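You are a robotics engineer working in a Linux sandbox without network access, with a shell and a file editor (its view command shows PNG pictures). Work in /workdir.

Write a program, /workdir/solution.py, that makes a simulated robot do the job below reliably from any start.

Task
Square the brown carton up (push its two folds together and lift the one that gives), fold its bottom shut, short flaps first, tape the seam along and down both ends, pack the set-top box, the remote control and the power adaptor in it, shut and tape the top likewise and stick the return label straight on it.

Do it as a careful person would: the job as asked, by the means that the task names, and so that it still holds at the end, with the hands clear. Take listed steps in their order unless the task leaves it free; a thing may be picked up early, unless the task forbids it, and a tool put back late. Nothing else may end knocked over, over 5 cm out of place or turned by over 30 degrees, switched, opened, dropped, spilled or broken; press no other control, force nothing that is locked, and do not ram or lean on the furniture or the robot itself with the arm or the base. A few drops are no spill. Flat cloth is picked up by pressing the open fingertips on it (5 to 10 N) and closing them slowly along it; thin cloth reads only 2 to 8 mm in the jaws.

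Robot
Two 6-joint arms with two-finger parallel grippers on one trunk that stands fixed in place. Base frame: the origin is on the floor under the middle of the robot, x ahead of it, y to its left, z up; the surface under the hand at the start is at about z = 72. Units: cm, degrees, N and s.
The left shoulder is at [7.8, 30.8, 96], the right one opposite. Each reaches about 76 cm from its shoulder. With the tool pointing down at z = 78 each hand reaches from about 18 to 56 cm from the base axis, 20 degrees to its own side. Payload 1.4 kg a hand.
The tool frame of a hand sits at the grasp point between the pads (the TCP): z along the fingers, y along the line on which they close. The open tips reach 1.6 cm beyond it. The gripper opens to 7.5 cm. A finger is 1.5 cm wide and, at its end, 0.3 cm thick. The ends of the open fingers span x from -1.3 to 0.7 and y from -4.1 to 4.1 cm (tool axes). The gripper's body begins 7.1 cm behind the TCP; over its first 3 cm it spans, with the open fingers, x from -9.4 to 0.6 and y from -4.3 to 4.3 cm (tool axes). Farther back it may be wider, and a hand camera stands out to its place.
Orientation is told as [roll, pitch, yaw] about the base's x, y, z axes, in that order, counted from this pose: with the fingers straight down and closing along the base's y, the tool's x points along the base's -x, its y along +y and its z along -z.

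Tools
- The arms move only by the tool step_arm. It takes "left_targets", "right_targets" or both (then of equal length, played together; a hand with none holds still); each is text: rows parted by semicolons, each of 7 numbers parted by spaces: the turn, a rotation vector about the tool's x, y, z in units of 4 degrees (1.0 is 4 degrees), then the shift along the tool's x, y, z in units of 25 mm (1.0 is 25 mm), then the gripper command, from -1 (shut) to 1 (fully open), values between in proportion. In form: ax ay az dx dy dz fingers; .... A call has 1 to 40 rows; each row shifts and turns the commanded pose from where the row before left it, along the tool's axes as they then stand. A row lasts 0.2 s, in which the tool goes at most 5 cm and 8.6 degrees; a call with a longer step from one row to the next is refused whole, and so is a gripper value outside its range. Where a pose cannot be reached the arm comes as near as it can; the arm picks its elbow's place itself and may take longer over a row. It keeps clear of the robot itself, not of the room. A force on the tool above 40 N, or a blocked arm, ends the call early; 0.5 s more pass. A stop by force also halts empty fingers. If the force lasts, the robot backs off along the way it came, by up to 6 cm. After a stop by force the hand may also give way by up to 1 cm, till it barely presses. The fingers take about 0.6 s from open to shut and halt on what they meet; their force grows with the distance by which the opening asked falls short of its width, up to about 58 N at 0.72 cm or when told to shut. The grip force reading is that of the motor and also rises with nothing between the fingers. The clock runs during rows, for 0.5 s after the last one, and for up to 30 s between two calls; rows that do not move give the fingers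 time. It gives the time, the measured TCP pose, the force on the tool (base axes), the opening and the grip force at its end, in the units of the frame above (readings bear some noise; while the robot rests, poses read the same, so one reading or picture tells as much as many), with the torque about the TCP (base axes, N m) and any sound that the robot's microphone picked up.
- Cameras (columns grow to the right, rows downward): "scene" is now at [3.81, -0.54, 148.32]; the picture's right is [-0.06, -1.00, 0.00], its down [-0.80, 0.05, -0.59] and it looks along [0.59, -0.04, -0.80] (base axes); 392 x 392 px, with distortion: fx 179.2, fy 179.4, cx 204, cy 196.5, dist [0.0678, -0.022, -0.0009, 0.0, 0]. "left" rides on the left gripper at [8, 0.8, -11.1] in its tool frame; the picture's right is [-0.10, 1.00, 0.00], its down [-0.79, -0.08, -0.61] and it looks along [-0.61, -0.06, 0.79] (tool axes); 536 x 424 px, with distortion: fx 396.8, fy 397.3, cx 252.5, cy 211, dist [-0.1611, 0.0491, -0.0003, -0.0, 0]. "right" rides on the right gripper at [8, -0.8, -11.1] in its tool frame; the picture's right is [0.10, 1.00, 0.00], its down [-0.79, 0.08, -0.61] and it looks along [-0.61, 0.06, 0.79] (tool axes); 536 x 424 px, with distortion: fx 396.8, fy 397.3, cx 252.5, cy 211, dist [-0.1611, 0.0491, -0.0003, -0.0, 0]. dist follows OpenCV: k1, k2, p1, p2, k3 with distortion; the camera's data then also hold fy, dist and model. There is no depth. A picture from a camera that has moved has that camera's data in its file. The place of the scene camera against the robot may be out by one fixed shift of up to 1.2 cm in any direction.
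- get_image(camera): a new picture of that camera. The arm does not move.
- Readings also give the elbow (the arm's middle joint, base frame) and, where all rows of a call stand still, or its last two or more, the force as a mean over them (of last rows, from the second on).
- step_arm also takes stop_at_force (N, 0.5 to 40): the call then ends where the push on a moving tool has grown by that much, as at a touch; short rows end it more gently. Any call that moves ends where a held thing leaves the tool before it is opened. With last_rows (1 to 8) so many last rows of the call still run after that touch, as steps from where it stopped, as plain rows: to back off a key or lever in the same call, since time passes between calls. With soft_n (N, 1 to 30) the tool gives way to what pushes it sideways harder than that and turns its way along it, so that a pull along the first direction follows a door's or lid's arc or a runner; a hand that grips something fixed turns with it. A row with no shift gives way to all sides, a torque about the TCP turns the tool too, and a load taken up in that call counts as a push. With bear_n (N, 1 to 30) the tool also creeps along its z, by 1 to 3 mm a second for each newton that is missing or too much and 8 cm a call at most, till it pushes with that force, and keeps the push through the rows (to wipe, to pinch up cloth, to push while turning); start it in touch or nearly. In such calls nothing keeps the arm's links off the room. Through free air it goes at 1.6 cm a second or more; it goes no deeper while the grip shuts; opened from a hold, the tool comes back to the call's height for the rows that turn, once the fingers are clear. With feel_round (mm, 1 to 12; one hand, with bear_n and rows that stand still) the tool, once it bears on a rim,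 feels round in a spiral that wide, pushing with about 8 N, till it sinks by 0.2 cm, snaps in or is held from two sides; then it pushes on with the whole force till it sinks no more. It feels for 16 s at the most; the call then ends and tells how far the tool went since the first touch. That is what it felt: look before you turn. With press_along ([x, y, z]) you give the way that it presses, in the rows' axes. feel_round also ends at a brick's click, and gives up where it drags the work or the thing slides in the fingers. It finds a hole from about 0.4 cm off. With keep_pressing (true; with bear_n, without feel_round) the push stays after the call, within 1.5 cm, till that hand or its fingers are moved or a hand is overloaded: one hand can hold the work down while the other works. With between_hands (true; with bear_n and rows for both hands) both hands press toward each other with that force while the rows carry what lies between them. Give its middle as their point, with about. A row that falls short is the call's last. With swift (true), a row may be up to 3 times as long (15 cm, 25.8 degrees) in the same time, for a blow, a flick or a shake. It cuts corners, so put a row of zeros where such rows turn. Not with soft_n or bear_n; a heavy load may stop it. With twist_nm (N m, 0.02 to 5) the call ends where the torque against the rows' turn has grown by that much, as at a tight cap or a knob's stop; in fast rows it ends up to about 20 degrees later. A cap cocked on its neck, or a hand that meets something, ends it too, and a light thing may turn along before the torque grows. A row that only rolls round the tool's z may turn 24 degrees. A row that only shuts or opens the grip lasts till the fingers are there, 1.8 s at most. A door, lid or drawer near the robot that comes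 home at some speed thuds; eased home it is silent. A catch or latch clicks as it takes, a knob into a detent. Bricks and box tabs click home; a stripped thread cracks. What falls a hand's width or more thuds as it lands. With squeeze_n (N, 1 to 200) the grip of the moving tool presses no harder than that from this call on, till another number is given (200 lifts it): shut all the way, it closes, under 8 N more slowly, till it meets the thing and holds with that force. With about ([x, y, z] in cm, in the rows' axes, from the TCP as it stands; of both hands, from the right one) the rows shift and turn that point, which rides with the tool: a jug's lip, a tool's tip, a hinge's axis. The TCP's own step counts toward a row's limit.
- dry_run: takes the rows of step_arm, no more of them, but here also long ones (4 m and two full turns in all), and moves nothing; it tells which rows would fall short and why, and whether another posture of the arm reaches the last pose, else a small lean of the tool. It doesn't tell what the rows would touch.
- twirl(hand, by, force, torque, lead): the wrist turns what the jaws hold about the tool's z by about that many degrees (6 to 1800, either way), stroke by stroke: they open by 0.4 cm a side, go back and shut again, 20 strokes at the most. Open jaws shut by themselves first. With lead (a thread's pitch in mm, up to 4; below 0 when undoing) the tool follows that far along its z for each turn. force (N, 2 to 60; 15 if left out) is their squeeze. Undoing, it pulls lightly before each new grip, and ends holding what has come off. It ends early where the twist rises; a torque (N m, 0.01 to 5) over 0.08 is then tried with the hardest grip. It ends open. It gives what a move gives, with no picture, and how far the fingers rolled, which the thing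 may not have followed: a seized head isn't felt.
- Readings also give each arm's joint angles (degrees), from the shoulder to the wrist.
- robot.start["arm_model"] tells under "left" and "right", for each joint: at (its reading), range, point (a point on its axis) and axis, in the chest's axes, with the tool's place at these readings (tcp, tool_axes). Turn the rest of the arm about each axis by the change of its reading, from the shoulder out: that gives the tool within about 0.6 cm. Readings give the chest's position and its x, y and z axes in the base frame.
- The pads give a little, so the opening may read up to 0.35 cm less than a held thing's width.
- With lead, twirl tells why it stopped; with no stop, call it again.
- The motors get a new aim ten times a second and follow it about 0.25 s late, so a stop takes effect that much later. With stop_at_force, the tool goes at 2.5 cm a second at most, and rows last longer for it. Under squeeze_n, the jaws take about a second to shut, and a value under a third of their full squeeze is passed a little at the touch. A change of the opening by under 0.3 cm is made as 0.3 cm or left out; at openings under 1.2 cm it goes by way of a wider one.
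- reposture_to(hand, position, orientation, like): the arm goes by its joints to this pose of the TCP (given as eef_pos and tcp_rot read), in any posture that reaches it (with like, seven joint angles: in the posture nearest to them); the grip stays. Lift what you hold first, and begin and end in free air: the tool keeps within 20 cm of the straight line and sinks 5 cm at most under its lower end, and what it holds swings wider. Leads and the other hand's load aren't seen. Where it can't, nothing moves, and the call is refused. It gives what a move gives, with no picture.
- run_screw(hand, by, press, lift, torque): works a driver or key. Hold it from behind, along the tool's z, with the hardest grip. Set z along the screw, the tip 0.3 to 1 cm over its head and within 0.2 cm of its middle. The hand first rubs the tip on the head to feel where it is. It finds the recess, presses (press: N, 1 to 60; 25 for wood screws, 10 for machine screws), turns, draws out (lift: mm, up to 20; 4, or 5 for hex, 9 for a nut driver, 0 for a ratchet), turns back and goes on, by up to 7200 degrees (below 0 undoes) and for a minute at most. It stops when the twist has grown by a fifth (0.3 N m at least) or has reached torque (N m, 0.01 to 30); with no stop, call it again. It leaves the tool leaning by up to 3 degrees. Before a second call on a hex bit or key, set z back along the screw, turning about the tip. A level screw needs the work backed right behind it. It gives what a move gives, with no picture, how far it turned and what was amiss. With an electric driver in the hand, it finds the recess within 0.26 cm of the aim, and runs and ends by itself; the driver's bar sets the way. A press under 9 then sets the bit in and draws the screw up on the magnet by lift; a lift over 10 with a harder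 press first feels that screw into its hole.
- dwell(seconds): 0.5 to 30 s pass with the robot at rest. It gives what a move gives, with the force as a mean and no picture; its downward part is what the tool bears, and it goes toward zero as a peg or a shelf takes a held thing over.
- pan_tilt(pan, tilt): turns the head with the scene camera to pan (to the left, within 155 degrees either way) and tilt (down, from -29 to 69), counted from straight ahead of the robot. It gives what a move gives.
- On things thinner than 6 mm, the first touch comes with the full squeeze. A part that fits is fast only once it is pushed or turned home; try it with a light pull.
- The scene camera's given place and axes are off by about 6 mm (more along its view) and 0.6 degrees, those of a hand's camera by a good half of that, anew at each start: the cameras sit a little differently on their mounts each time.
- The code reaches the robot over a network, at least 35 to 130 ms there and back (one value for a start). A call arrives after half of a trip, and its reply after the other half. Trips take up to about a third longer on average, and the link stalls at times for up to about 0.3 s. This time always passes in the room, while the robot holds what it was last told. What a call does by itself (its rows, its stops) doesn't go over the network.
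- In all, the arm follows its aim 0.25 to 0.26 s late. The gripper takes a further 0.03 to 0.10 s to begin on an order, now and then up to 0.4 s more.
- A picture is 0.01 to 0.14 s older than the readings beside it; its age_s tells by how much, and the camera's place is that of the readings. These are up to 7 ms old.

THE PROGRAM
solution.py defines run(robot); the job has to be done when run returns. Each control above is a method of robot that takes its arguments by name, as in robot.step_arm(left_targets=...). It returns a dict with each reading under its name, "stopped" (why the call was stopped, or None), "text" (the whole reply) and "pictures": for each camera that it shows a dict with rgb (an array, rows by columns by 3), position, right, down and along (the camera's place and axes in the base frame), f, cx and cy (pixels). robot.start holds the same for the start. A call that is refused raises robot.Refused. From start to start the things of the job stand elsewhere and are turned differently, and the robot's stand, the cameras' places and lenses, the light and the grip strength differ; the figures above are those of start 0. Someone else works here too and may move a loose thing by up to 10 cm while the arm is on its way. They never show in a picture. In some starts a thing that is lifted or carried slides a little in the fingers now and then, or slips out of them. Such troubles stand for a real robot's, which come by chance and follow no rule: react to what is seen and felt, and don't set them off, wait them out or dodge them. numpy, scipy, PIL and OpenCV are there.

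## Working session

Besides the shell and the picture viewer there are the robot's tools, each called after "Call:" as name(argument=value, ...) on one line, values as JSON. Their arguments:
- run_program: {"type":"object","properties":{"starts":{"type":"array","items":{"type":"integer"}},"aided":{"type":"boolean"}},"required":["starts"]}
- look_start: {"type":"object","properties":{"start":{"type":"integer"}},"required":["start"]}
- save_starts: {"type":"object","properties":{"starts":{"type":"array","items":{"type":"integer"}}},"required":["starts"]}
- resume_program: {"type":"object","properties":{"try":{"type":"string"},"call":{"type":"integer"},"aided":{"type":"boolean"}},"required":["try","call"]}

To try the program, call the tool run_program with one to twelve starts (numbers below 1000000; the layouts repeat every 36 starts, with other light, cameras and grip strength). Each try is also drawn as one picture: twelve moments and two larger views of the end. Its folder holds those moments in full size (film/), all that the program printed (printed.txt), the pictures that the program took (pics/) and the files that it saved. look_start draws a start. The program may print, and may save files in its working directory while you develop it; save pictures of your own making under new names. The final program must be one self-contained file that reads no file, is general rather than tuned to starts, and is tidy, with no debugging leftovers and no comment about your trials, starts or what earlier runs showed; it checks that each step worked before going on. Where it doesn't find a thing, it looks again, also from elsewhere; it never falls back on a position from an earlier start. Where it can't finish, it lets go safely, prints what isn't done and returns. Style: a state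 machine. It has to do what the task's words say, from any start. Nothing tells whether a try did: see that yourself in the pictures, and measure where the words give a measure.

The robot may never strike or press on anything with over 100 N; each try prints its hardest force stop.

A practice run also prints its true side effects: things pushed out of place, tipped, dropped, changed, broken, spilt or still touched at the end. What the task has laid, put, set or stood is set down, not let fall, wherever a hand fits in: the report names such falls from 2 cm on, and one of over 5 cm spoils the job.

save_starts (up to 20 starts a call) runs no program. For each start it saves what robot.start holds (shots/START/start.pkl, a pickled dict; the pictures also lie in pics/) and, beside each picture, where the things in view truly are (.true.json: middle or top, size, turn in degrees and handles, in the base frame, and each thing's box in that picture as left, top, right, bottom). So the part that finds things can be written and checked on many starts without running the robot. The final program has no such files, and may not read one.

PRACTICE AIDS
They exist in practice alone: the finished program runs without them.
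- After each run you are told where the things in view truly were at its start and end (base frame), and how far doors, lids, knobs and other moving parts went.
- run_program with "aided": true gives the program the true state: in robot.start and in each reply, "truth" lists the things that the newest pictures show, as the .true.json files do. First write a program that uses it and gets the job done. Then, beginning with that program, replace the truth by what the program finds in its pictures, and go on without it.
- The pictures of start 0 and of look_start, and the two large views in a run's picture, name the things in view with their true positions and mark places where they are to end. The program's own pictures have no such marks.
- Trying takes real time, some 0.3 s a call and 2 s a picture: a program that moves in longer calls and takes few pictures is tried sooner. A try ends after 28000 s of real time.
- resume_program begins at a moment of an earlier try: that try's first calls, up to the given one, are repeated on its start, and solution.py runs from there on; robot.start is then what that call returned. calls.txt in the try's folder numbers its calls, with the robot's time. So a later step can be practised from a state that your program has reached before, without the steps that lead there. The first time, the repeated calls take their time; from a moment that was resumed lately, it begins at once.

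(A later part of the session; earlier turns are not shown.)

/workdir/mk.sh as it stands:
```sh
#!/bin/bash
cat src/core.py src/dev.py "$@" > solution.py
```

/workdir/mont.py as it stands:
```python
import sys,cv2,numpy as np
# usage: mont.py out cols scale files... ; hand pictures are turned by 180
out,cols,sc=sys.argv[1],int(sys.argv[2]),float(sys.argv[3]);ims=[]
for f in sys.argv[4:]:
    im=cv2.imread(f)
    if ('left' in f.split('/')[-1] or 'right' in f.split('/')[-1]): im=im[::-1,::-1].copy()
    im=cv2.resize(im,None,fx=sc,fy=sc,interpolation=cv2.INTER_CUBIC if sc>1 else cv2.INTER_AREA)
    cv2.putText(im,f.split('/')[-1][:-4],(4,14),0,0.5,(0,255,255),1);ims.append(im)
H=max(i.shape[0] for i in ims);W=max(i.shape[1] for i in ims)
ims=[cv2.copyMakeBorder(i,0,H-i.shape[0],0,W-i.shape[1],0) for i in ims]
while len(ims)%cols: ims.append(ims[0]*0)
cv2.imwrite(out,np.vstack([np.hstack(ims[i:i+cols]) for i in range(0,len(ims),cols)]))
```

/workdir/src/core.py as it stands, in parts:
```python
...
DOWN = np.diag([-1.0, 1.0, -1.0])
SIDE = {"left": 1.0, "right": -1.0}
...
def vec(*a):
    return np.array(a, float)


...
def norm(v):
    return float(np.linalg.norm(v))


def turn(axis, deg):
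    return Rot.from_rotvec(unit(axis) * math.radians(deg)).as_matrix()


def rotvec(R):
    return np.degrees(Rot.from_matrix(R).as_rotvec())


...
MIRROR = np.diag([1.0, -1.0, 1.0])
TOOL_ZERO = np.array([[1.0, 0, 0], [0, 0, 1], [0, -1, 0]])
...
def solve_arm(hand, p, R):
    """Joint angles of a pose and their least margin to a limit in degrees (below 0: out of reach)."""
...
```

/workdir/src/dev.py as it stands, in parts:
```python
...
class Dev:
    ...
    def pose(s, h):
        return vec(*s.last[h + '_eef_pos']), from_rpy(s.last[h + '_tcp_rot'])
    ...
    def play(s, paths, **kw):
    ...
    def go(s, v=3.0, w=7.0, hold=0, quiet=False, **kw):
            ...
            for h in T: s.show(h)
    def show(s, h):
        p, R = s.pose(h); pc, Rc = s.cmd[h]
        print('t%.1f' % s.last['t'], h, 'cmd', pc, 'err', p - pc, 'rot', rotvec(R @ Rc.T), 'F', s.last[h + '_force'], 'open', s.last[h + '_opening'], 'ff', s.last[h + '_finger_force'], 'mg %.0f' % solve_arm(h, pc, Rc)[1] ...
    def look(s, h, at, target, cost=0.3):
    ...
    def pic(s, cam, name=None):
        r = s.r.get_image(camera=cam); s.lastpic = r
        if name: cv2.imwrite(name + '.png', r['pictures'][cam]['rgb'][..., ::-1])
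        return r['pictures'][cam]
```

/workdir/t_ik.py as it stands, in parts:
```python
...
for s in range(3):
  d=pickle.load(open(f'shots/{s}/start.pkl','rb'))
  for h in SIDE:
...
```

View /workdir/v/a.png

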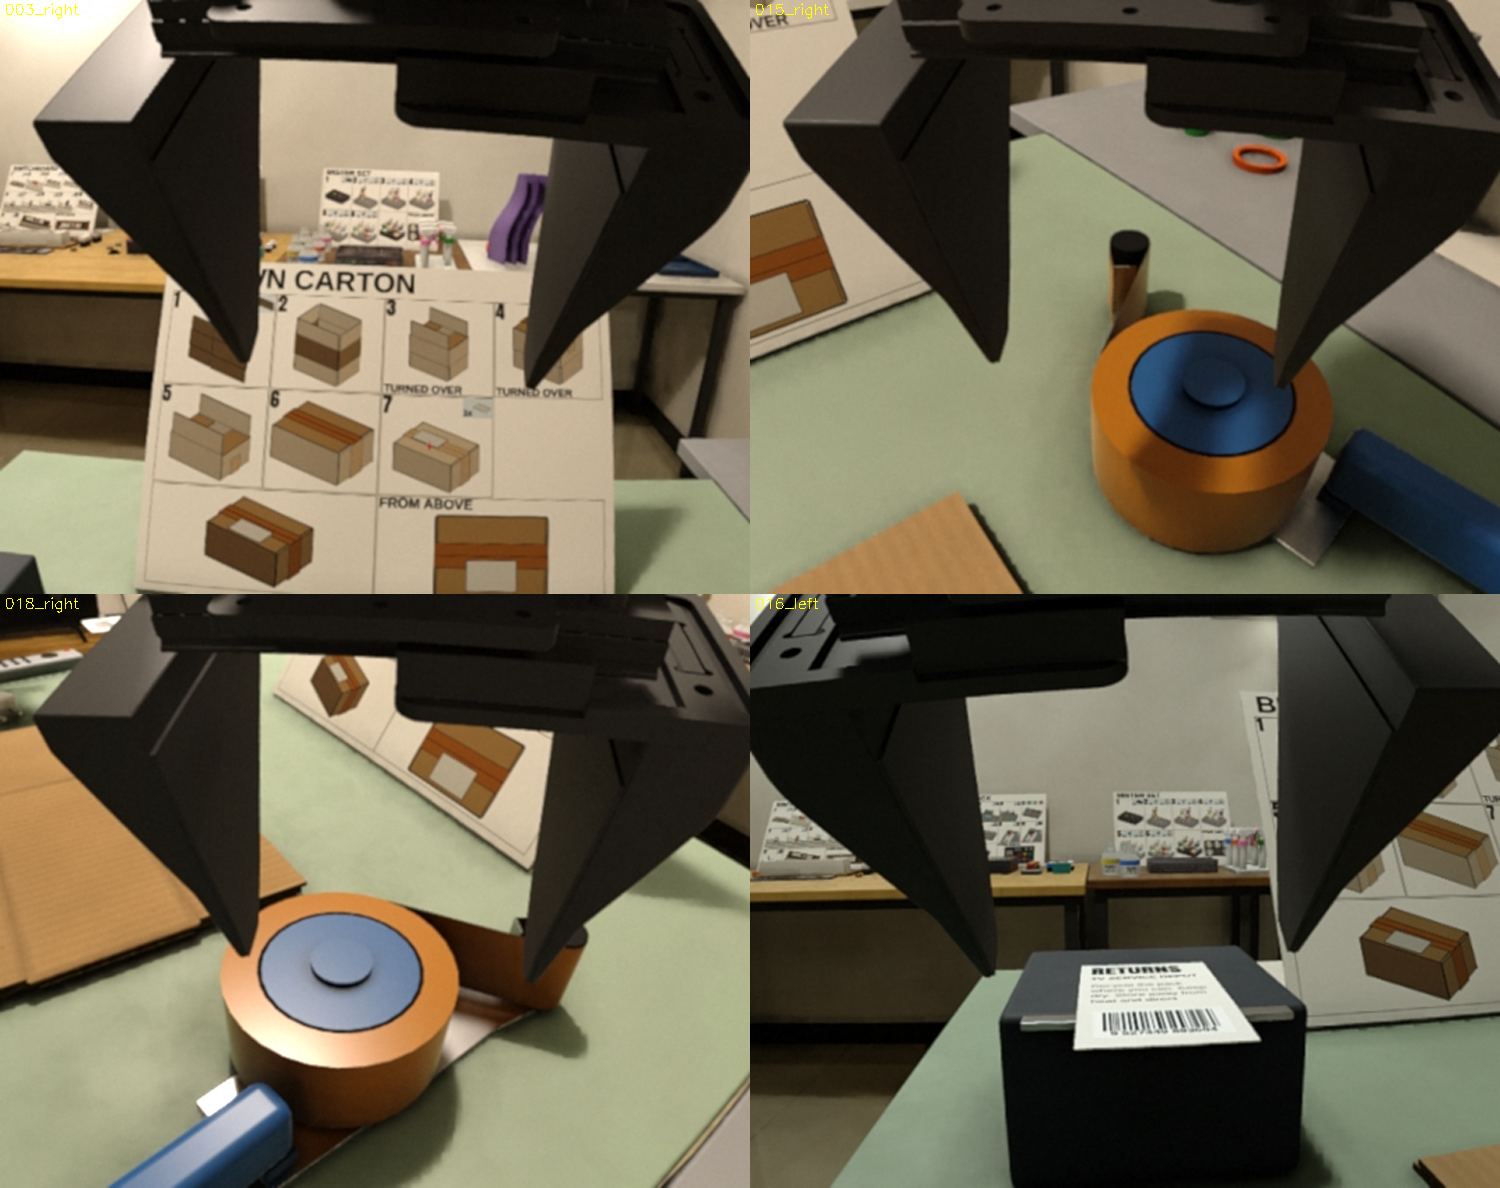

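```bash
cd /workdir; cat >> src/core.py <<'E'


def arm_pose(hand, q):
    """Pose of the TCP at these joint angles."""
    q1, q2, q4, q5, q6, q7 = q
    pitch = q2 + q4 + q5
    w = (2.0 * X + turn(Y, q2) @ vec(0, 0, 26.4) + turn(Y, q2 + q4) @ vec(-6, 0, 24.5)
         + turn(Y, pitch) @ vec(0, 0, 7.4))
    R = turn(Z, q1) @ turn(Y, pitch) @ turn(X, q6) @ turn(Y, q7) @ TOOL_ZERO
    p = vec(6, -30, 96) + turn(Z, q1) @ w + 16.63 * R[:, 2] + 4.4 * R[:, 0]
    return (MIRROR @ p, MIRROR @ R @ MIRROR) if hand == "left" else (p, R)
E
python3 - <<'E'
s=open('/workdir/src/dev.py').read()
s=s.replace("    def show(s, h):","""    def jgo(s, w=6.0, **kw):
        T = {h: kw.pop(h) for h in SIDE if h in kw}; n = 1; Q = {}
        for h in T:
            p, R, g = (list(T[h]) + [None] * 2)[:3]
            Q[h] = (solve_arm(h, *s.cmd[h])[0], solve_arm(h, p, R)[0], s.g[h] if g is None else g)
            P = [arm_pose(h, Q[h][0] + (Q[h][1] - Q[h][0]) * k / 20) for k in range(21)]
            n = max([n] + [math.ceil(20 * max(norm(a[0] - b[0]) / 3.5, norm(rotvec(a[1].T @ b[1])) / w)) for a, b in zip(P, P[1:])])
        s.play({h: [(*arm_pose(h, a + (b - a) * k / n), g) for k in range(1, n + 1)] for h, (a, b, g) in Q.items()}, **kw)
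        for h in T: s.show(h)
    def show(s, h):""")
open('/workdir/src/dev.py','w').write(s)
exec(open('/workdir/src/core.py').read())
for h in SIDE:
    p,R=arm_pose(h,[10,20,90,50,60,30]);print(solve_arm(h,p,R))
E
cat > ex/e1.py <<'E'
def run(robot):
    d = Dev(robot)
    d.go(left=(vec(30, 35, 97), DOWN), right=(vec(30, -35, 97), DOWN))
    for at, tg in [((50, -47, 112), (57, -47, 74)), ((58, -44, 100), (68, -44, 74)), ((63, -43, 97), (71, -43, 74)), ((56, -58, 93), (68, -40, 79)),
                   ((56, -28, 93), (68, -48, 79)), ((62, -25, 86), (69, -48, 81)), ((60, -62, 88), (68, -40, 81)), ((40, -48, 100), (50, -48, 74))]:
        d.jgo(right=d.look('right', vec(*at), vec(*tg), 0.2))
        d.pic('right')
E
./mk.sh ex/e1.py; python3 - <<'E'
exec(open('/workdir/src/core.py').read()+open('/workdir/src/dev.py').read())
for at, tg in [((50, -47, 112), (57, -47, 74)), ((58, -44, 100), (68, -44, 74)), ((63, -43, 97), (71, -43, 74)), ((56, -58, 93), (68, -40, 79)),
                   ((56, -28, 93), (68, -48, 79)), ((62, -25, 86), (69, -48, 81)), ((60, -62, 88), (68, -40, 81)), ((40, -48, 100), (50, -48, 74))]:
    p,R=Dev.look(None,'right',vec(*at),vec(*tg),0.2);print(p,R[:,2],solve_arm('right',p,R))
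E
```

```text
(array([10., 20., 90., 50., 60., 30.]), 38.00000000005002)
(array([10., 20., 90., 50., 60., 30.]), 38.00000000005002)
[ 52.47 -47.4   98.52] [ 0.14 -0.61 -0.78] (array([ -4.81,  37.7 ,  67.81,  60.49, 126.57, -90.29]), 27.506162850692135)
[ 62.9  -44.4   87.21] [ 0.28 -0.61 -0.74] (array([ -0.84,  64.41,  46.99,  46.96, 127.28, -85.38]), 12.92485154943634)
look unreachable [ 63. -43.  97.]
[ 67.49 -43.4   84.06] [ 0.26 -0.61 -0.75] (array([  0.21,  84.59,  13.76,  62.62, 127.66, -84.14]), -15.880744435254144)
[ 62.43 -48.69  85.26] [ 0.46  0.15 -0.87] (array([-18.89,  58.33,  50.12,  47.43,  73.27, -86.87]), 15.449471555677647)
[ 62.07 -37.83  85.63] [ 0.38 -0.22 -0.9 ] (array([-9.33, 52.92, 58.35, 44.34, 99.11, 66.95]), 23.142865743659925)
[ 66.03 -37.72  82.85] [ 0.39 -0.57 -0.72] (array([ -1.96,  59.41,  57.25,  33.72, 123.79,  78.95]), 22.025425064484224)
[ 64.69 -49.83  83.77] [ 0.58  0.45 -0.67] (array([ -25.94,   63.75,   49.06,   41.46,   48.49, -104.93]), 13.074017287241091)
[ 44.62 -48.25  87.1 ] [-0.15 -0.39 -0.91] (array([-12.36,  48.52,  67.49,  68.04, 114.55, -41.43]), 19.96304689994446)
```

```bash
cd /workdir; sed -i 's/((63, -43, 97), (71, -43, 74)), //' ex/e1.py; ./mk.sh ex/e1.py
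```

```text
(no output)
```

Call:
run_program(starts=[4])

```text
start 4: the program ran to its end; ended at 29 s after 15 calls; force stops 0; side effects: none; picture: runs/006_start4/film.png
truly, at the start (base frame, cm): brown carton middle [49.0, -8.7, 72.2], turned -90.0 degrees; set-top box middle [35.7, 9.8, 73.4], turned -129.0 degrees; brown carton inside top [44.8, -8.7, 79.8], turned -90.0 degrees; remote control middle [52.6, 22.4, 73.0], turned 11.0 degrees; power adaptor middle [46.5, 7.4, 73.5], turned -59.0 degrees; return label middle [63.8, 12.8, 79.5], turned -90.0 degrees; brown carton front bottom flap middle [40.4, -8.7, 72.2], turned to 0.0 degrees (shut 90.0, open 0.0); brown carton left bottom flap middle [40.8, -5.2, 72.8], turned to 0.0 degrees (shut 90.0, open 0.0); brown carton back bottom flap middle [40.4, -23.7, 73.1], turned to 0.0 degrees (shut 90.0, open 0.0); brown carton left wall middle [49.0, -5.2, 72.8], turned to 2.0 degrees (shut 90.0, open 0.0); brown carton back wall middle [49.0, -23.7, 73.1], turned to 178.0 degrees (shut 90.0, open 0.0); brown carton front top flap middle [57.6, -8.7, 72.2], turned to 0.0 degrees (shut 90.0, open 0.0); brown carton left top flap middle [57.2, -5.2, 72.8], turned to 0.0 degrees (shut 90.0, open 0.0); brown carton back top flap middle [57.6, -23.7, 73.1], turned to 0.0 degrees (shut 90.0, open 0.0); blue tape gun middle [53.4, -46.8, 74.9], turned 10.0 degrees; label feeder middle [67.1, 12.8, 75.7], turned -90.0 degrees
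truly, at the end (base frame, cm): brown carton middle [49.0, -8.7, 72.2], turned -90.0 degrees; set-top box middle [35.7, 9.8, 73.4], turned -129.0 degrees; brown carton inside top [44.8, -8.7, 79.8], turned -90.0 degrees; remote control middle [52.6, 22.4, 73.0], turned 11.0 degrees; power adaptor middle [46.5, 7.4, 73.5], turned -59.0 degrees; return label middle [63.8, 12.8, 79.5], turned -90.0 degrees; blue tape gun middle [53.4, -46.8, 74.9], turned 10.0 degrees; brown carton right bottom flap middle [40.8, -27.2, 72.4], turned to -0.0 degrees (shut 90.0, open 0.0); brown carton right top flap middle [57.2, -27.2, 72.4], turned to -0.0 degrees (shut 90.0, open 0.0); brown carton back wall middle [49.0, -23.7, 73.1], turned to 178.0 degrees (shut 90.0, open 0.0); brown carton back bottom flap middle [40.4, -23.7, 73.1], turned to 0.0 degrees (shut 90.0, open 0.0); brown carton back top flap middle [57.6, -23.7, 73.1], turned to 0.0 degrees (shut 90.0, open 0.0); brown carton front bottom flap middle [40.4, -8.7, 72.2], turned to 0.0 degrees (shut 90.0, open 0.0); brown carton front top flap middle [57.6, -8.7, 72.2], turned to 0.0 degrees (shut 90.0, open 0.0)
truly, parts that move: brown carton front bottom flap turns from 90 (shut) to 0 (open) degrees: 0 at the start, 0 to 0 on the way, 0 at the end; brown carton left bottom flap turns from 90 (shut) to 0 (open) degrees: 0 at the start, 0 to 0 on the way, 0 at the end; brown carton back bottom flap turns from 90 (shut) to 0 (open) degrees: 0 at the start, 0 to 0 on the way, 0 at the end; brown carton left wall turns from 90 (shut) to 0 (open) degrees: 2 at the start, 2 to 2 on the way, 2 at the end; brown carton back wall turns from 90 (shut) to 0 (open) degrees: 178 at the start, 178 to 178 on the way, 178 at the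 end; brown carton front top flap turns from 90 (shut) to 0 (open) degrees: 0 at the start, 0 to 0 on the way, 0 at the end; brown carton left top flap turns from 90 (shut) to 0 (open) degrees: 0 at the start, 0 to 0 on the way, 0 at the end; brown carton back top flap turns from 90 (shut) to 0 (open) degrees: 0 at the start, 0 to 0 on the way, 0 at the end
t2.2 left cmd [30. 35. 97.] err [ 0.   -0.1   0.43] rot [ 0.3 -0.8  0.2] F [-0.1, -0.6, 2.2] open 7.5 ff 0.1 mg 15
t2.2 right cmd [ 30. -35.  97.] err [ 0.44  0.18 -0.15] rot [ 0.1 -0.4  0.1] F [3.6, 0.6, 1.5] open 7.5 ff 0.0 mg 15
t6.0 right cmd [ 52.47 -47.4   98.53] err [-0.31 -0.12  0.15] rot [ 0.69 -0.15 -0.38] F [-0.8, -0.7, -0.6] open 7.5 ff 0.1 mg 28
t7.7 right cmd [ 62.9  -44.4   87.21] err [-0.19 -0.11  0.32] rot [ 0.53  0.22 -0.05] F [-10.6, -0.9, -0.3] open 7.5 ff 0.0 mg 13
t10.2 right cmd [ 62.43 -48.69  85.26] err [-0.12  0.25 -0.73] rot [0.03 1.04 0.04] F [8.7, -3.1, 1.0] open 7.5 ff 0.0 mg 15
t15.8 right cmd [ 62.07 -37.83  85.63] err [-0.23 -0.1  -0.88] rot [0.58 0.95 0.41] F [8.1, -2.2, 0.1] open 7.5 ff 0.0 mg 23
t17.5 right cmd [ 66.03 -37.72  82.85] err [-0.4  -0.07  0.27] rot [0.42 0.77 0.29] F [-7.7, -0.2, 1.0] open 7.5 ff 0.0 mg 22
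t24.4 right cmd [ 64.69 -49.83  83.77] err [0.02 0.09 0.45] rot [-0.42 -0.02 -0.31] F [-10.9, 7.1, 1.0] open 7.5 ff 0.0 mg 13
t28.5 right cmd [ 44.62 -48.25  87.1 ] err [ 0.14 -0.15 -0.67] rot [0.78 0.18 0.12] F [0.9, -1.3, 0.1] open 7.5 ff 0.0 mg 20
```

```bash
cd /workdir; cat > last.sh <<'E'
#!/bin/bash
ls -d /workdir/runs/*/ | sort -V | tail -${1:-1} | head -1
E
chmod +x last.sh; R=$(./last.sh); ls $R/pics/*.png | xargs -n1 basename | tr '\n' ' '; python3 mont.py v/a.png 3 1.15 $(ls $R/pics/*_right.png | tail -n +2 | head -6)
```

```text
000_left.png 000_right.png 000_scene.png 004_right.png 006_right.png 008_right.png 011_right.png 013_right.png 016_right.png 018_right.png 
```

View /workdir/v/a.png

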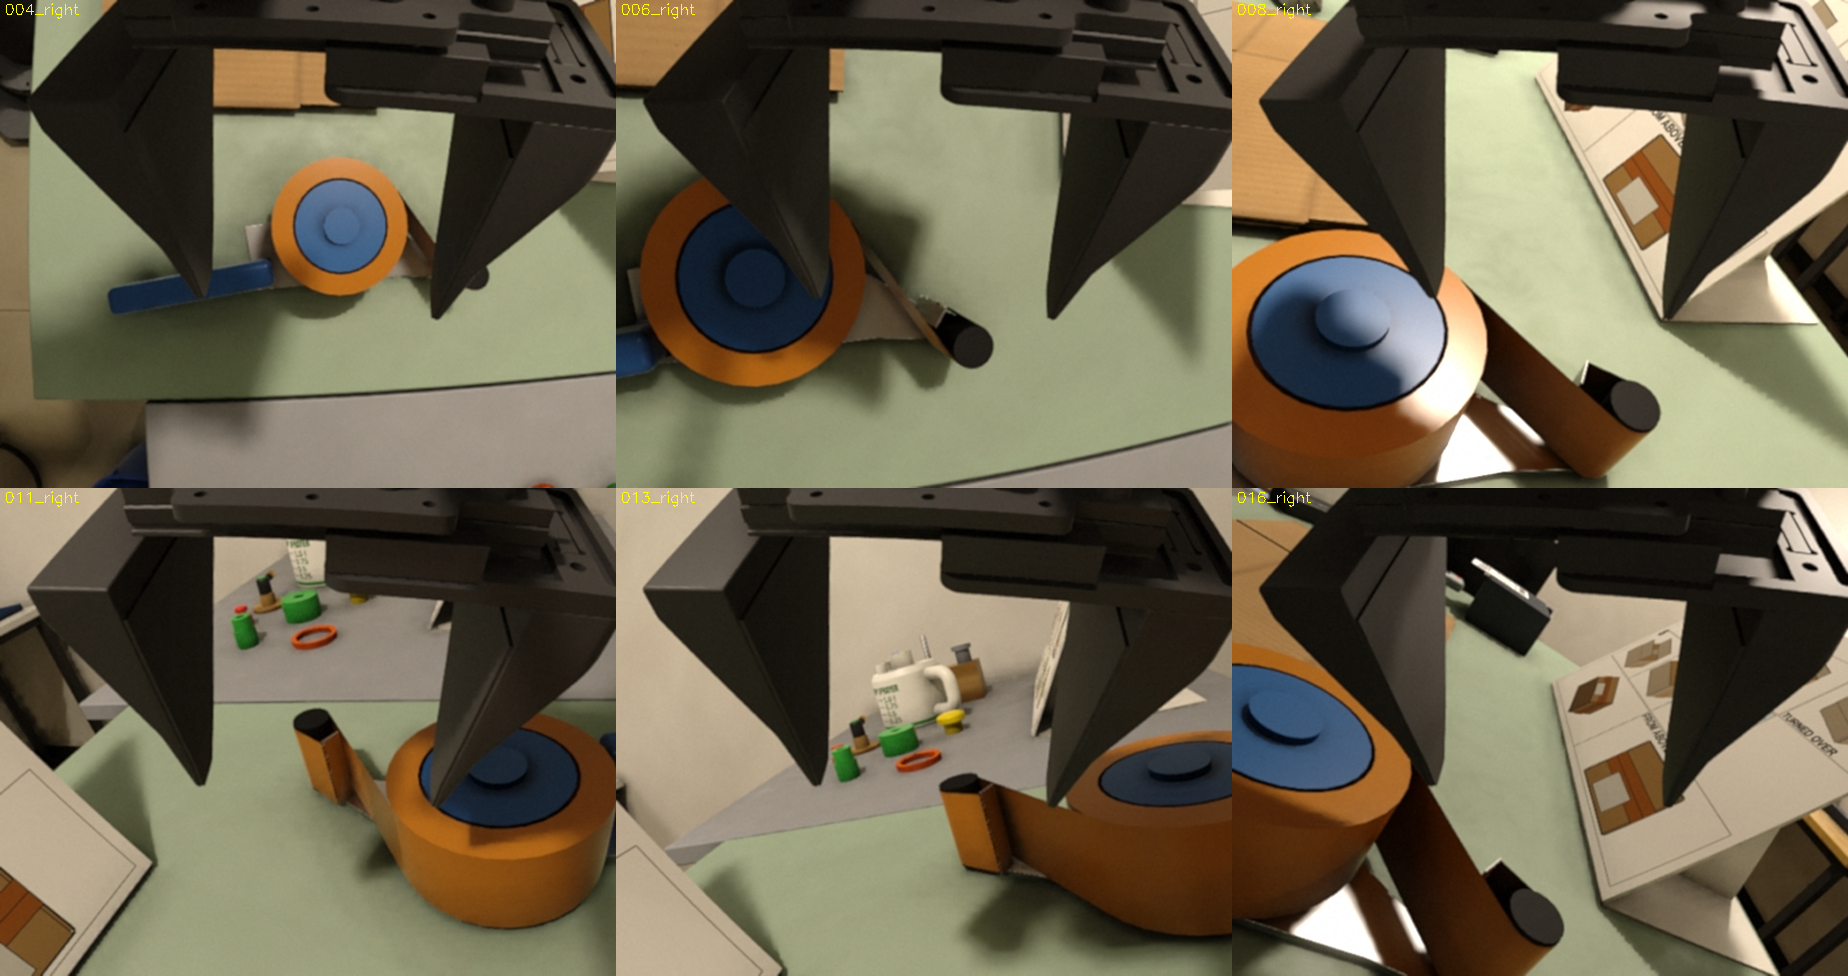

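```bash
cd /workdir; cat > src/cam.py <<'E'


class View:
    """A picture with its camera."""

    def __init__(self, pic):
        self.rgb = np.asarray(pic["rgb"])
        self.at = np.asarray(pic["position"], float)
        u, _, vt = np.linalg.svd(np.column_stack([pic["right"], pic["down"], pic["along"]]))
        self.R = u @ vt
        self.K = np.array([[pic["f"], 0, pic["cx"]], [0, pic.get("fy", pic["f"]), pic["cy"]], [0, 0, 1.0]])
        self.dist = np.asarray(pic.get("dist", np.zeros(5)), float)

    def project(self, pts):
        c = (np.asarray(pts, float) - self.at) @ self.R
        depth = np.maximum(c[..., 2], 1e-3)
        x, y = np.clip(c[..., 0] / depth, -1.6, 1.6), np.clip(c[..., 1] / depth, -1.6, 1.6)
        k1, k2, p1, p2 = self.dist[:4]
        r2 = x * x + y * y
        g = 1 + k1 * r2 + k2 * r2 * r2
        u = x * g + 2 * p1 * x * y + p2 * (r2 + 2 * x * x)
        v = y * g + p1 * (r2 + 2 * y * y) + 2 * p2 * x * y
        return np.stack([self.K[0, 0] * u + self.K[0, 2], self.K[1, 1] * v + self.K[1, 2]], -1)

    def rays(self, px):
        n = cv2.undistortPoints(np.asarray(px, float).reshape(-1, 1, 2), self.K, self.dist).reshape(-1, 2)
        d = np.c_[n, np.ones(len(n))] @ self.R.T
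        return d / np.linalg.norm(d, axis=1, keepdims=True)

    def on_level(self, px, z):
        d = self.rays(px)
        return self.at + d * ((z - self.at[2]) / d[:, 2:3])

    def plane(self, origin, u, v, size, step, image=None):
        """The picture laid onto a plane: pixel (row, col) lies at origin + step * (col * u + row * v)."""
        rows, cols = np.mgrid[0:int(size[1] / step), 0:int(size[0] / step)]
        px = self.project(origin + step * (cols[..., None] * u + rows[..., None] * v)).astype(np.float32)
        return cv2.remap(self.rgb if image is None else image, px[..., 0], px[..., 1], cv2.INTER_LINEAR)
E
cat > mk.sh <<'E'
#!/bin/bash
cat src/core.py src/cam.py src/dev.py "$@" > solution.py
E
cat > off.py <<'E'
import pickle,json,glob,sys,os
exec(open('/workdir/src/core.py').read()+open('/workdir/src/cam.py').read()+open('/workdir/src/dev.py').read())
def truth(s):
    T={}
    for c in('scene','left','right'):
        for t in json.load(open(f'/workdir/shots/{s}/pics/000_{c}.true.json'))['things']: T[t['name']]=t
    return T
def loadview(f):
    p=json.load(open(f[:-4]+'.json'));p['rgb']=cv2.imread(f)[...,::-1].copy();return View(p)
E
cat > lay.py <<'E'
from off import *
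ims=[]
for s in range(36):
    v=View(pickle.load(open(f'shots/{s}/start.pkl','rb'))['pictures']['scene']);T=truth(s)
    st=0.4;im=v.plane(vec(100,45,72),-Y,-X,(125,85),st)[...,::-1].copy()
    im=np.clip(im*1.4,0,255).astype(np.uint8)
    def box(c,sz,yaw,col):
        u=vec(math.cos(math.radians(yaw)),math.sin(math.radians(yaw)));w=vec(-u[1],u[0])
        P=[np.array(c[:2])+a*u*sz[0]/2+b*w*sz[1]/2 for a,b in((1,1),(1,-1),(-1,-1),(-1,1))]
        cv2.polylines(im,[np.array([[(45-p[1])/st,(100-p[0])/st] for p in P]).astype(np.int32)],True,col,1)
    t=T['brown carton inside'];y=math.radians(t['yaw']);u=vec(math.cos(y),math.sin(y));w=vec(-u[1],u[0])
    box(np.array(t['top'][:2])+4.2*w+7.5*u,(37,24.8),t['yaw'],(0,255,255))
    for n in('set-top box','remote control','power adaptor','return label','blue tape gun'):
        if n in T: box(T[n]['centre'],T[n]['size'],T[n]['yaw'],(255,0,255))
    cv2.putText(im,str(s),(3,14),0,.5,(0,255,255),2);ims.append(im)
cv2.imwrite('v/a.png',np.vstack([np.hstack(ims[i:i+6]) for i in range(0,36,6)]))
E
python3 lay.py
```

```text
(no output)
```

View /workdir/v/a.png

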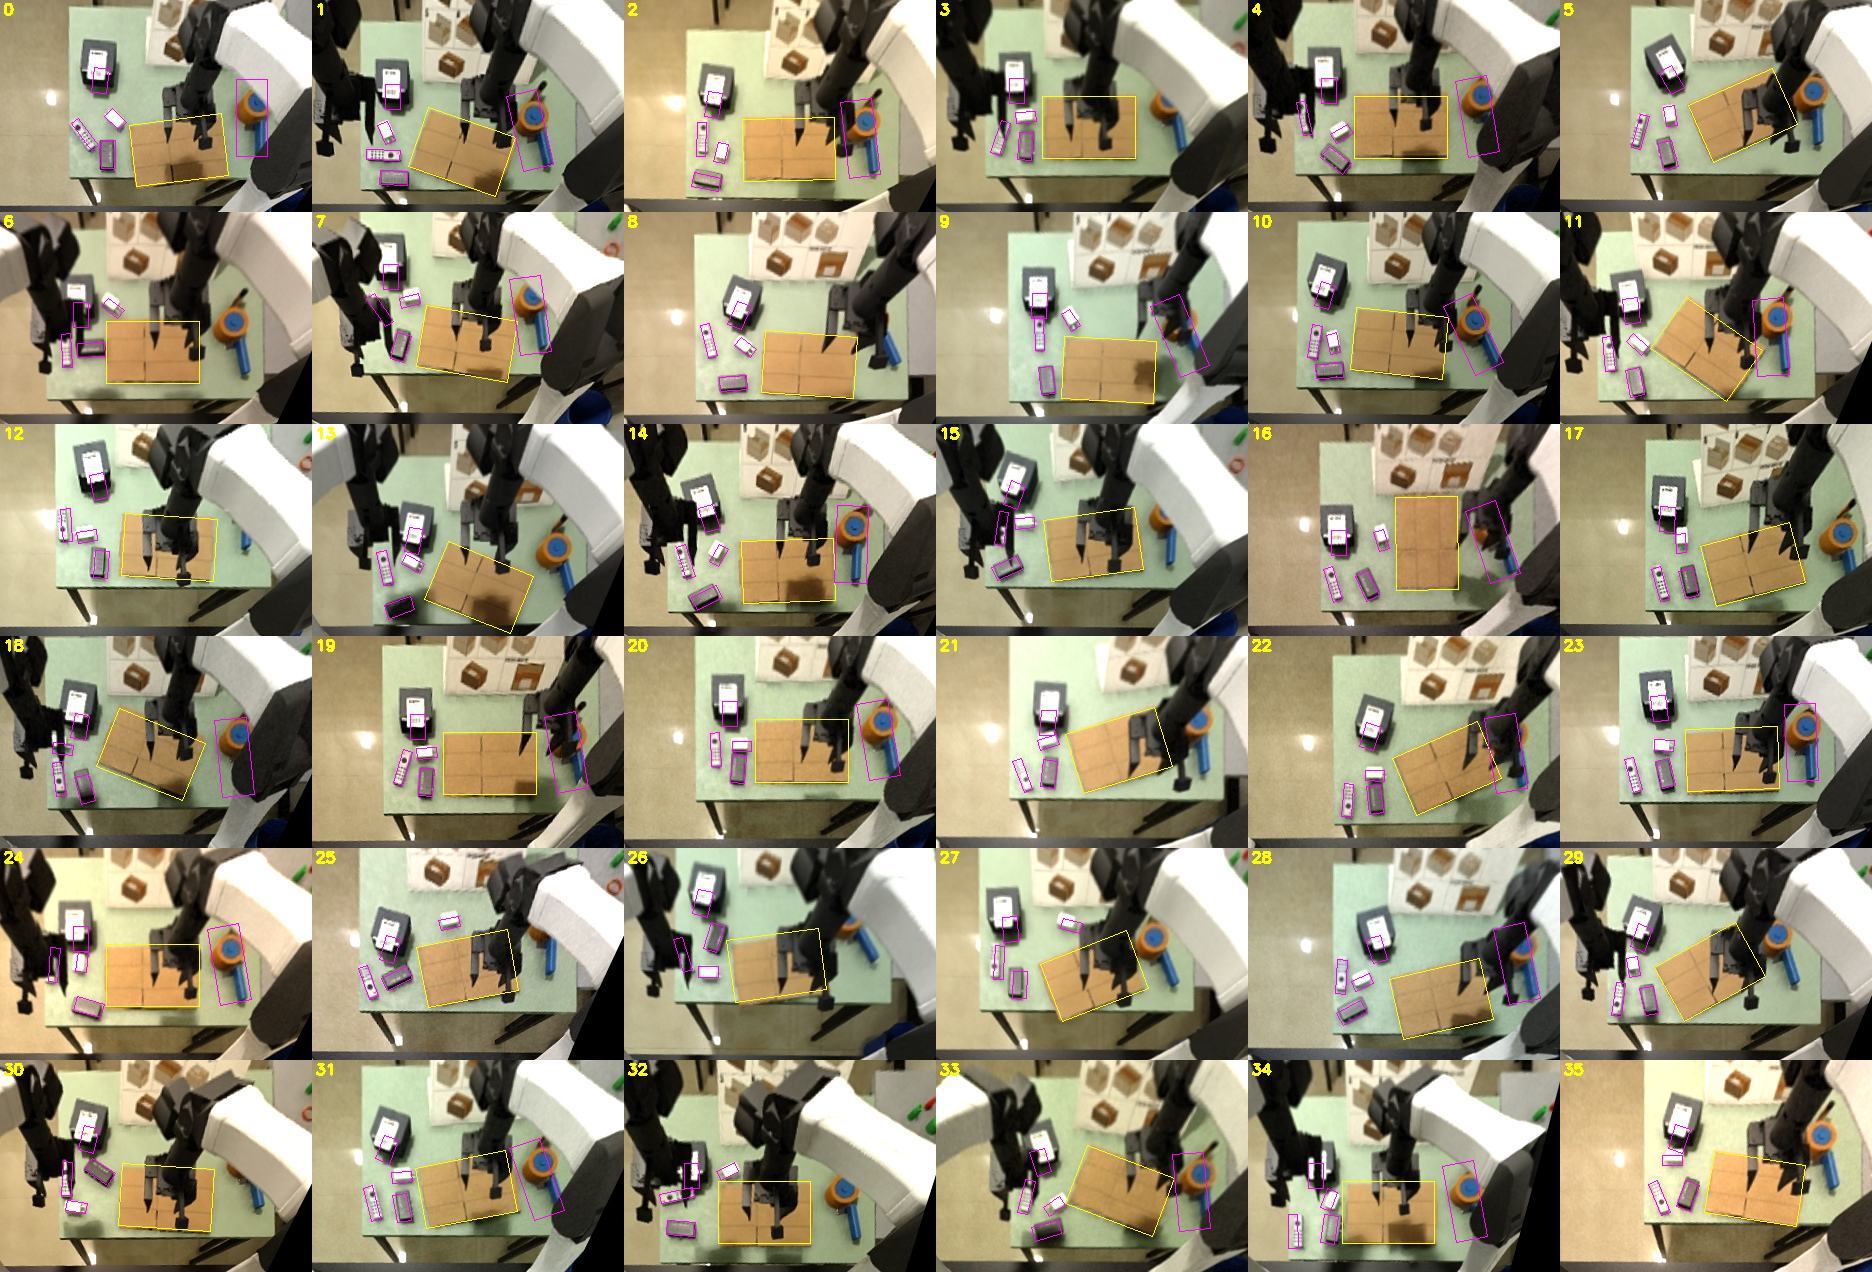

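```bash
cd /workdir; cat > ex/e2.py <<'E'
def run(robot):
    d = Dev(robot)
    d.jgo(right=(vec(40, -15, 90), DOWN, -1), left=d.look('left', vec(43, 22, 103), vec(43, -15, 112), 0.1))
    print(list(d.last.keys())[-6:])
    d.pic('left'); print(d.pose('right'))
    d.jgo(right=(vec(43, -15, 90), turn(Z, 90) @ DOWN, -1))
    d.pic('left'); print(d.pose('right'))
    d.jgo(right=(vec(43, -15, 90), turn(Z, 90) @ DOWN, 1))
    d.pic('left'); d.pic('right')
    d.go(right=(None, None, -1), hold=4); d.pic('right')
E
./mk.sh ex/e2.py; python3 -c "
from off import *
p,R=Dev.look(None,'left', vec(43, 22, 103), vec(43, -15, 112), 0.1);print(p,R,solve_arm('left',p,R))"
```

```text
[ 42.99   8.59 105.85] [[-0.1   1.    0.  ]
 [ 0.4   0.04 -0.91]
 [-0.91 -0.09 -0.41]] (array([ 12.04,  17.58,  81.35,  55.88,  26.6 , -56.64]), 24.60434535549007)
```

Call:
run_program(starts=[24], aided=true)

```text
start 24: the program ran to its end; ended at 12 s after 9 calls; force stops 0; side effects: none; picture: runs/007_start24/film.png
truly, at the start (base frame, cm): brown carton middle [49.0, -8.7, 72.2], turned -90.0 degrees; set-top box middle [36.3, 9.4, 73.4], turned 74.0 degrees; brown carton inside top [44.8, -8.7, 79.8], turned -90.0 degrees; remote control middle [53.2, 23.3, 73.0], turned 175.0 degrees; power adaptor middle [54.4, 12.1, 73.5], turned -7.0 degrees; return label middle [63.8, 12.8, 79.5], turned -90.0 degrees; brown carton back bottom flap middle [40.4, -23.7, 73.1], turned to 0.0 degrees (shut 90.0, open 0.0); brown carton front bottom flap middle [40.4, -8.7, 72.2], turned to 0.0 degrees (shut 90.0, open 0.0); brown carton left bottom flap middle [40.8, -5.2, 72.8], turned to 0.0 degrees (shut 90.0, open 0.0); brown carton back wall middle [49.0, -23.7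, 73.1], turned to 178.0 degrees (shut 90.0, open 0.0); brown carton left wall middle [49.0, -5.2, 72.8], turned to 2.0 degrees (shut 90.0, open 0.0); brown carton back top flap middle [57.6, -23.7, 73.1], turned to 0.0 degrees (shut 90.0, open 0.0); brown carton front top flap middle [57.6, -8.7, 72.2], turned to 0.0 degrees (shut 90.0, open 0.0); brown carton left top flap middle [57.2, -5.2, 72.8], turned to 0.0 degrees (shut 90.0, open 0.0); blue tape gun middle [53.4, -46.8, 74.9], turned 10.0 degrees; label feeder middle [67.1, 12.8, 75.7], turned -90.0 degrees
truly, at the end (base frame, cm): set-top box middle [36.3, 9.4, 73.4], turned 74.0 degrees; brown carton inside top [44.8, -8.7, 79.8], turned -90.0 degrees; remote control middle [53.2, 23.3, 73.0], turned 175.0 degrees; power adaptor middle [54.4, 12.1, 73.5], turned -7.0 degrees; return label middle [63.8, 12.8, 79.5], turned -90.0 degrees; brown carton front bottom flap middle [40.4, -8.7, 72.2], turned to 0.0 degrees (shut 90.0, open 0.0); brown carton back bottom flap middle [40.4, -23.7, 73.1], turned to 0.0 degrees (shut 90.0, open 0.0); brown carton left bottom flap middle [40.8, -5.2, 72.8], turned to 0.0 degrees (shut 90.0, open 0.0); brown carton back wall middle [49.0, -23.7, 73.1], turned to 178.0 degrees (shut 90.0, open 0.0); brown carton left wall middle [49.0, -5.2, 72.8], turned to 2.0 degrees (shut 90.0, open 0.0); brown carton front top flap middle [57.6, -8.7, 72.2], turned to 0.0 degrees (shut 90.0, open 0.0); brown carton left top flap middle [57.2, -5.2, 72.8], turned to 0.0 degrees (shut 90.0, open 0.0); brown carton back top flap middle [57.6, -23.7, 73.1], turned to 0.0 degrees (shut 90.0, open 0.0); blue tape gun middle [53.4, -46.8, 74.9], turned 10.0 degrees; label feeder middle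 [67.1, 12.8, 75.7], turned -90.0 degrees; carton leaflet middle [86.9, -19.2, 85.3], turned -90.0 degrees
truly, parts that move: brown carton back bottom flap turns from 90 (shut) to 0 (open) degrees: 0 at the start, 0 to 0 on the way, 0 at the end; brown carton front bottom flap turns from 90 (shut) to 0 (open) degrees: 0 at the start, 0 to 0 on the way, 0 at the end; brown carton left bottom flap turns from 90 (shut) to 0 (open) degrees: 0 at the start, 0 to 0 on the way, 0 at the end; brown carton back wall turns from 90 (shut) to 0 (open) degrees: 178 at the start, 178 to 178 on the way, 178 at the end; brown carton left wall turns from 90 (shut) to 0 (open) degrees: 2 at the start, 2 to 2 on the way, 2 at the end; brown carton back top flap turns from 90 (shut) to 0 (open) degrees: 0 at the start, 0 to 0 on the way, 0 at the end; brown carton front top flap turns from 90 (shut) to 0 (open) degrees: 0 at the start, 0 to 0 on the way, 0 at the end; brown carton left top flap turns from 90 (shut) to 0 (open) degrees: 0 at the start, 0 to 0 on the way, 0 at the end
t4.6 left cmd [ 42.98   8.59 105.85] err [-0.44  0.18 -0.2 ] rot [0.63 1.06 0.31] F [-4.8, -1.3, -1.5] open 7.5 ff 0.0 mg 25
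t4.6 right cmd [ 40. -15.  90.] err [-0.47 -0.23  0.21] rot [-0.   0.7  0.2] F [-5.4, -2.3, -0.6] open 0.0 ff 43.8 mg 21
["right joints allow a turn about the tool's z of", 'chest position', 'chest axes', 'head pan, tilt', 'truth', 'pictures']
(array([ 39.53, -15.23,  90.21]), array([[-1.  , -0.  , -0.01],
       [-0.  ,  1.  , -0.  ],
       [ 0.01,  0.  , -1.  ]]))
t8.3 right cmd [ 43. -15.  90.] err [-0.14 -0.22  0.09] rot [ 0.2 -0.  -0.8] F [-1.7, -0.5, 0.3] open 0.0 ff 44.3 mg 20
(array([ 42.86, -15.22,  90.09]), array([[-0.01, -1.  ,  0.  ],
       [-1.  ,  0.01,  0.  ],
       [-0.  ,  0.  , -1.  ]]))
t9.6 right cmd [ 43. -15.  90.] err [-0.1  -0.23  0.09] rot [ 0.2 -0.  -0.4] F [-1.5, -1.6, 0.7] open 7.5 ff 0.0 mg 20
t11.7 right cmd [ 43. -15.  90.] err [-0.1  -0.22  0.09] rot [ 0.2 -0.  -0.4] F [-1.2, -0.8, -0.5] open 0.0 ff 44.6 mg 20
```

```bash
cd /workdir; R=$(./last.sh); python3 mont.py v/a.png 3 1.15 $(ls $R/pics/*.png | tail -n +4)
```

```text
(no output)
```

View /workdir/v/a.png

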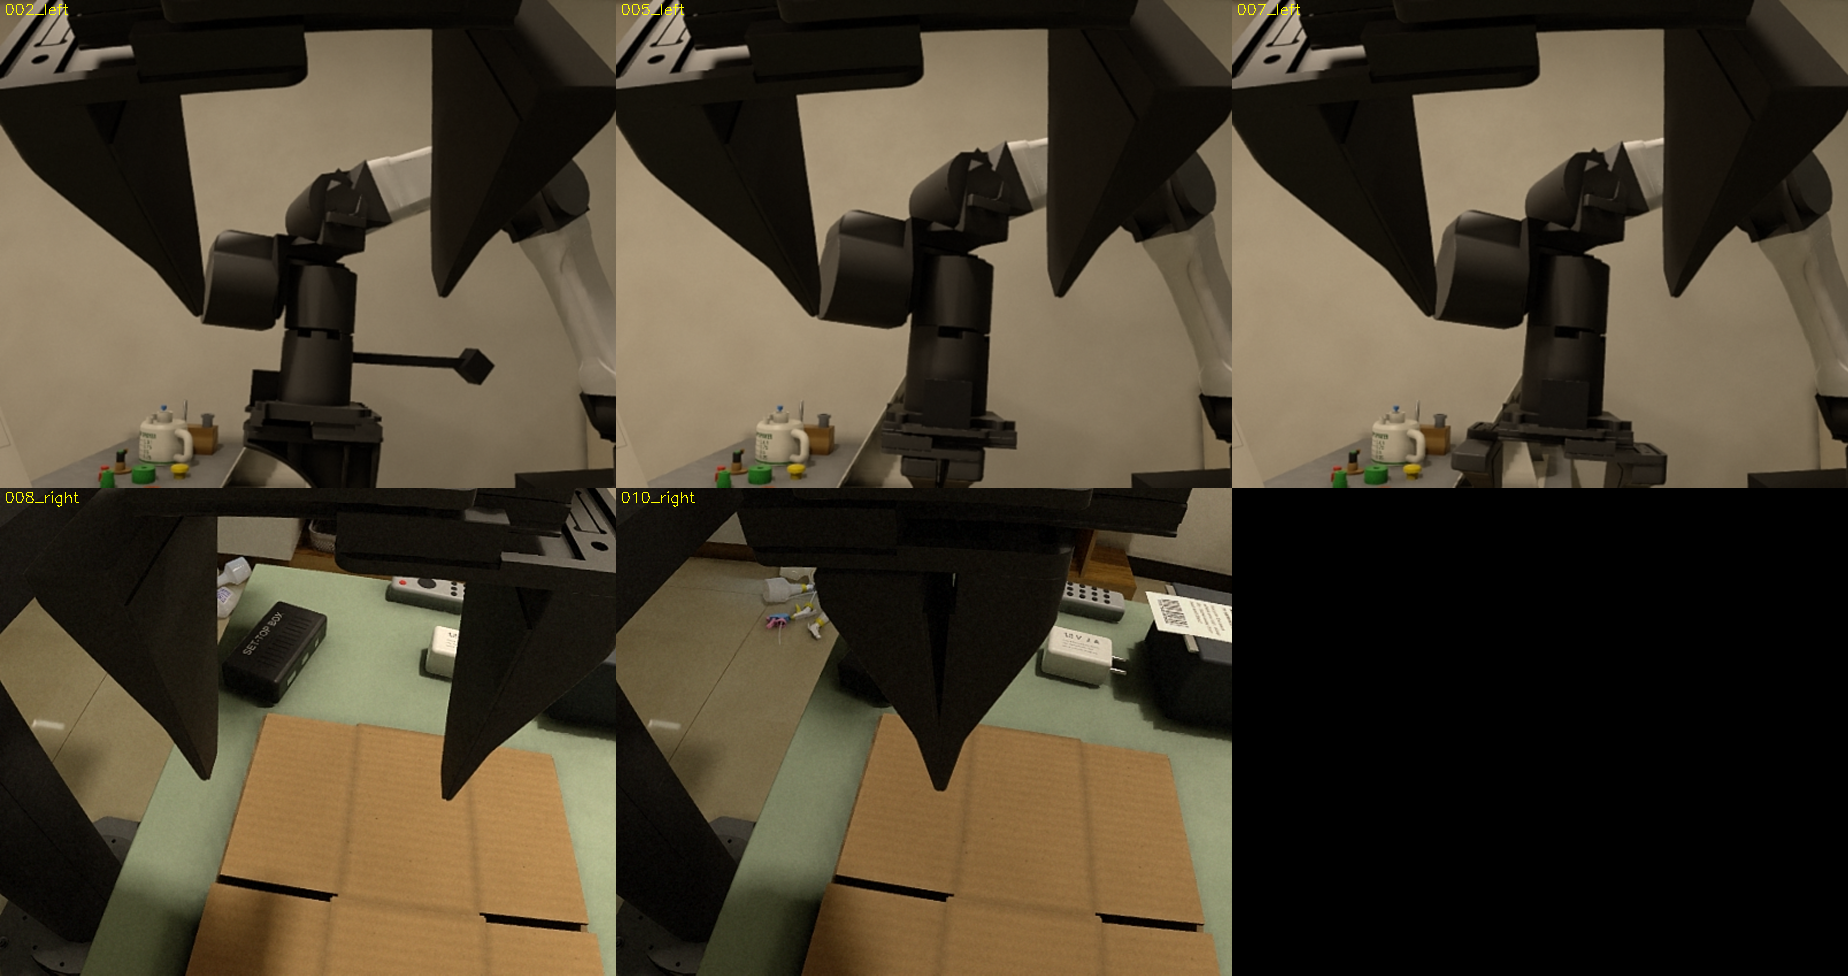

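```bash
cd /workdir; cat >> src/dev.py <<'E'
    def T(s):
        return {t['name']: t for t in s.last.get('truth', [])}
    def carton(s, look=True):
        if look: s.last_t = s.r.get_image(camera='scene') 
        T = {t['name']: t for t in (s.last_t if look else s.last)['truth']}
        o = '   CARTON '
        if 'brown carton' in T: t = T['brown carton']; o += 'c%s y%s t%s ' % (t['centre'], t['yaw'], t['tilt'])
        if 'brown carton inside' in T: o += 'in%s ' % T['brown carton inside']['top']
        for n, t in sorted(T.items()):
            if 'now' in t: o += ''.join(w[0] if w != 'back' else 'k' for w in n.split()[2:4]) + '=%.0f ' % t['now']
        print(o); return T
TIP = vec(-0.3, 0, 1.6)
def tip(p, R, g=None):
    return np.asarray(p, float) - R @ TIP, R, g
E
cat > ex/e3.py <<'E'
def run(robot):
    d = Dev(robot)
    d.jgo(right=(vec(40, -15, 90), DOWN, -1), left=d.look('left', vec(43, 22, 98), vec(43, -15, 101), 0.1))
    d.pic('left'); print(d.pose('right'))
    d.jgo(right=(vec(43, -15, 90), turn(Z, 90) @ DOWN, -1))
    d.pic('left'); print(d.pose('right'))
    RL = turn(X, -35) @ DOWN; RR = turn(X, 30) @ DOWN
    d.jgo(left=tip((49, 4.5, 85), RL, -1), right=tip((49, -37, 85), RR, -1))
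    for z in (74, 73, 72, 71.5, 71, 70.5, 71.6):
        d.go(left=tip((49, 4.5, z), RL, -1), right=tip((49, -37, z), RR, -1), hold=1)
    d.carton()
    d.go(left=tip((49, 2.6, 71.8), RL), right=tip((49, -35, 71.8), RR), v=0.5); d.carton(False)
    d.go(right=tip((49, -34, 71.8), RR), v=0.5); d.carton(False)
    for a in (5, 10, 20, 35, 50, 65, 80, 90, 100):
        r = math.radians(a)
        d.go(right=tip((49, -19.7 - 14.3 * math.cos(r), 71.8 + 13 * math.sin(r)), RR), v=0.8); d.carton(a in (20, 50, 90))
    d.go(right=tip((49, -28, 88), RR), left=tip((49, 6, 74), RL), v=1); d.carton()
    d.r.dwell(seconds=5); d.carton()
E
./mk.sh ex/e3.py
```

```text
(no output)
```

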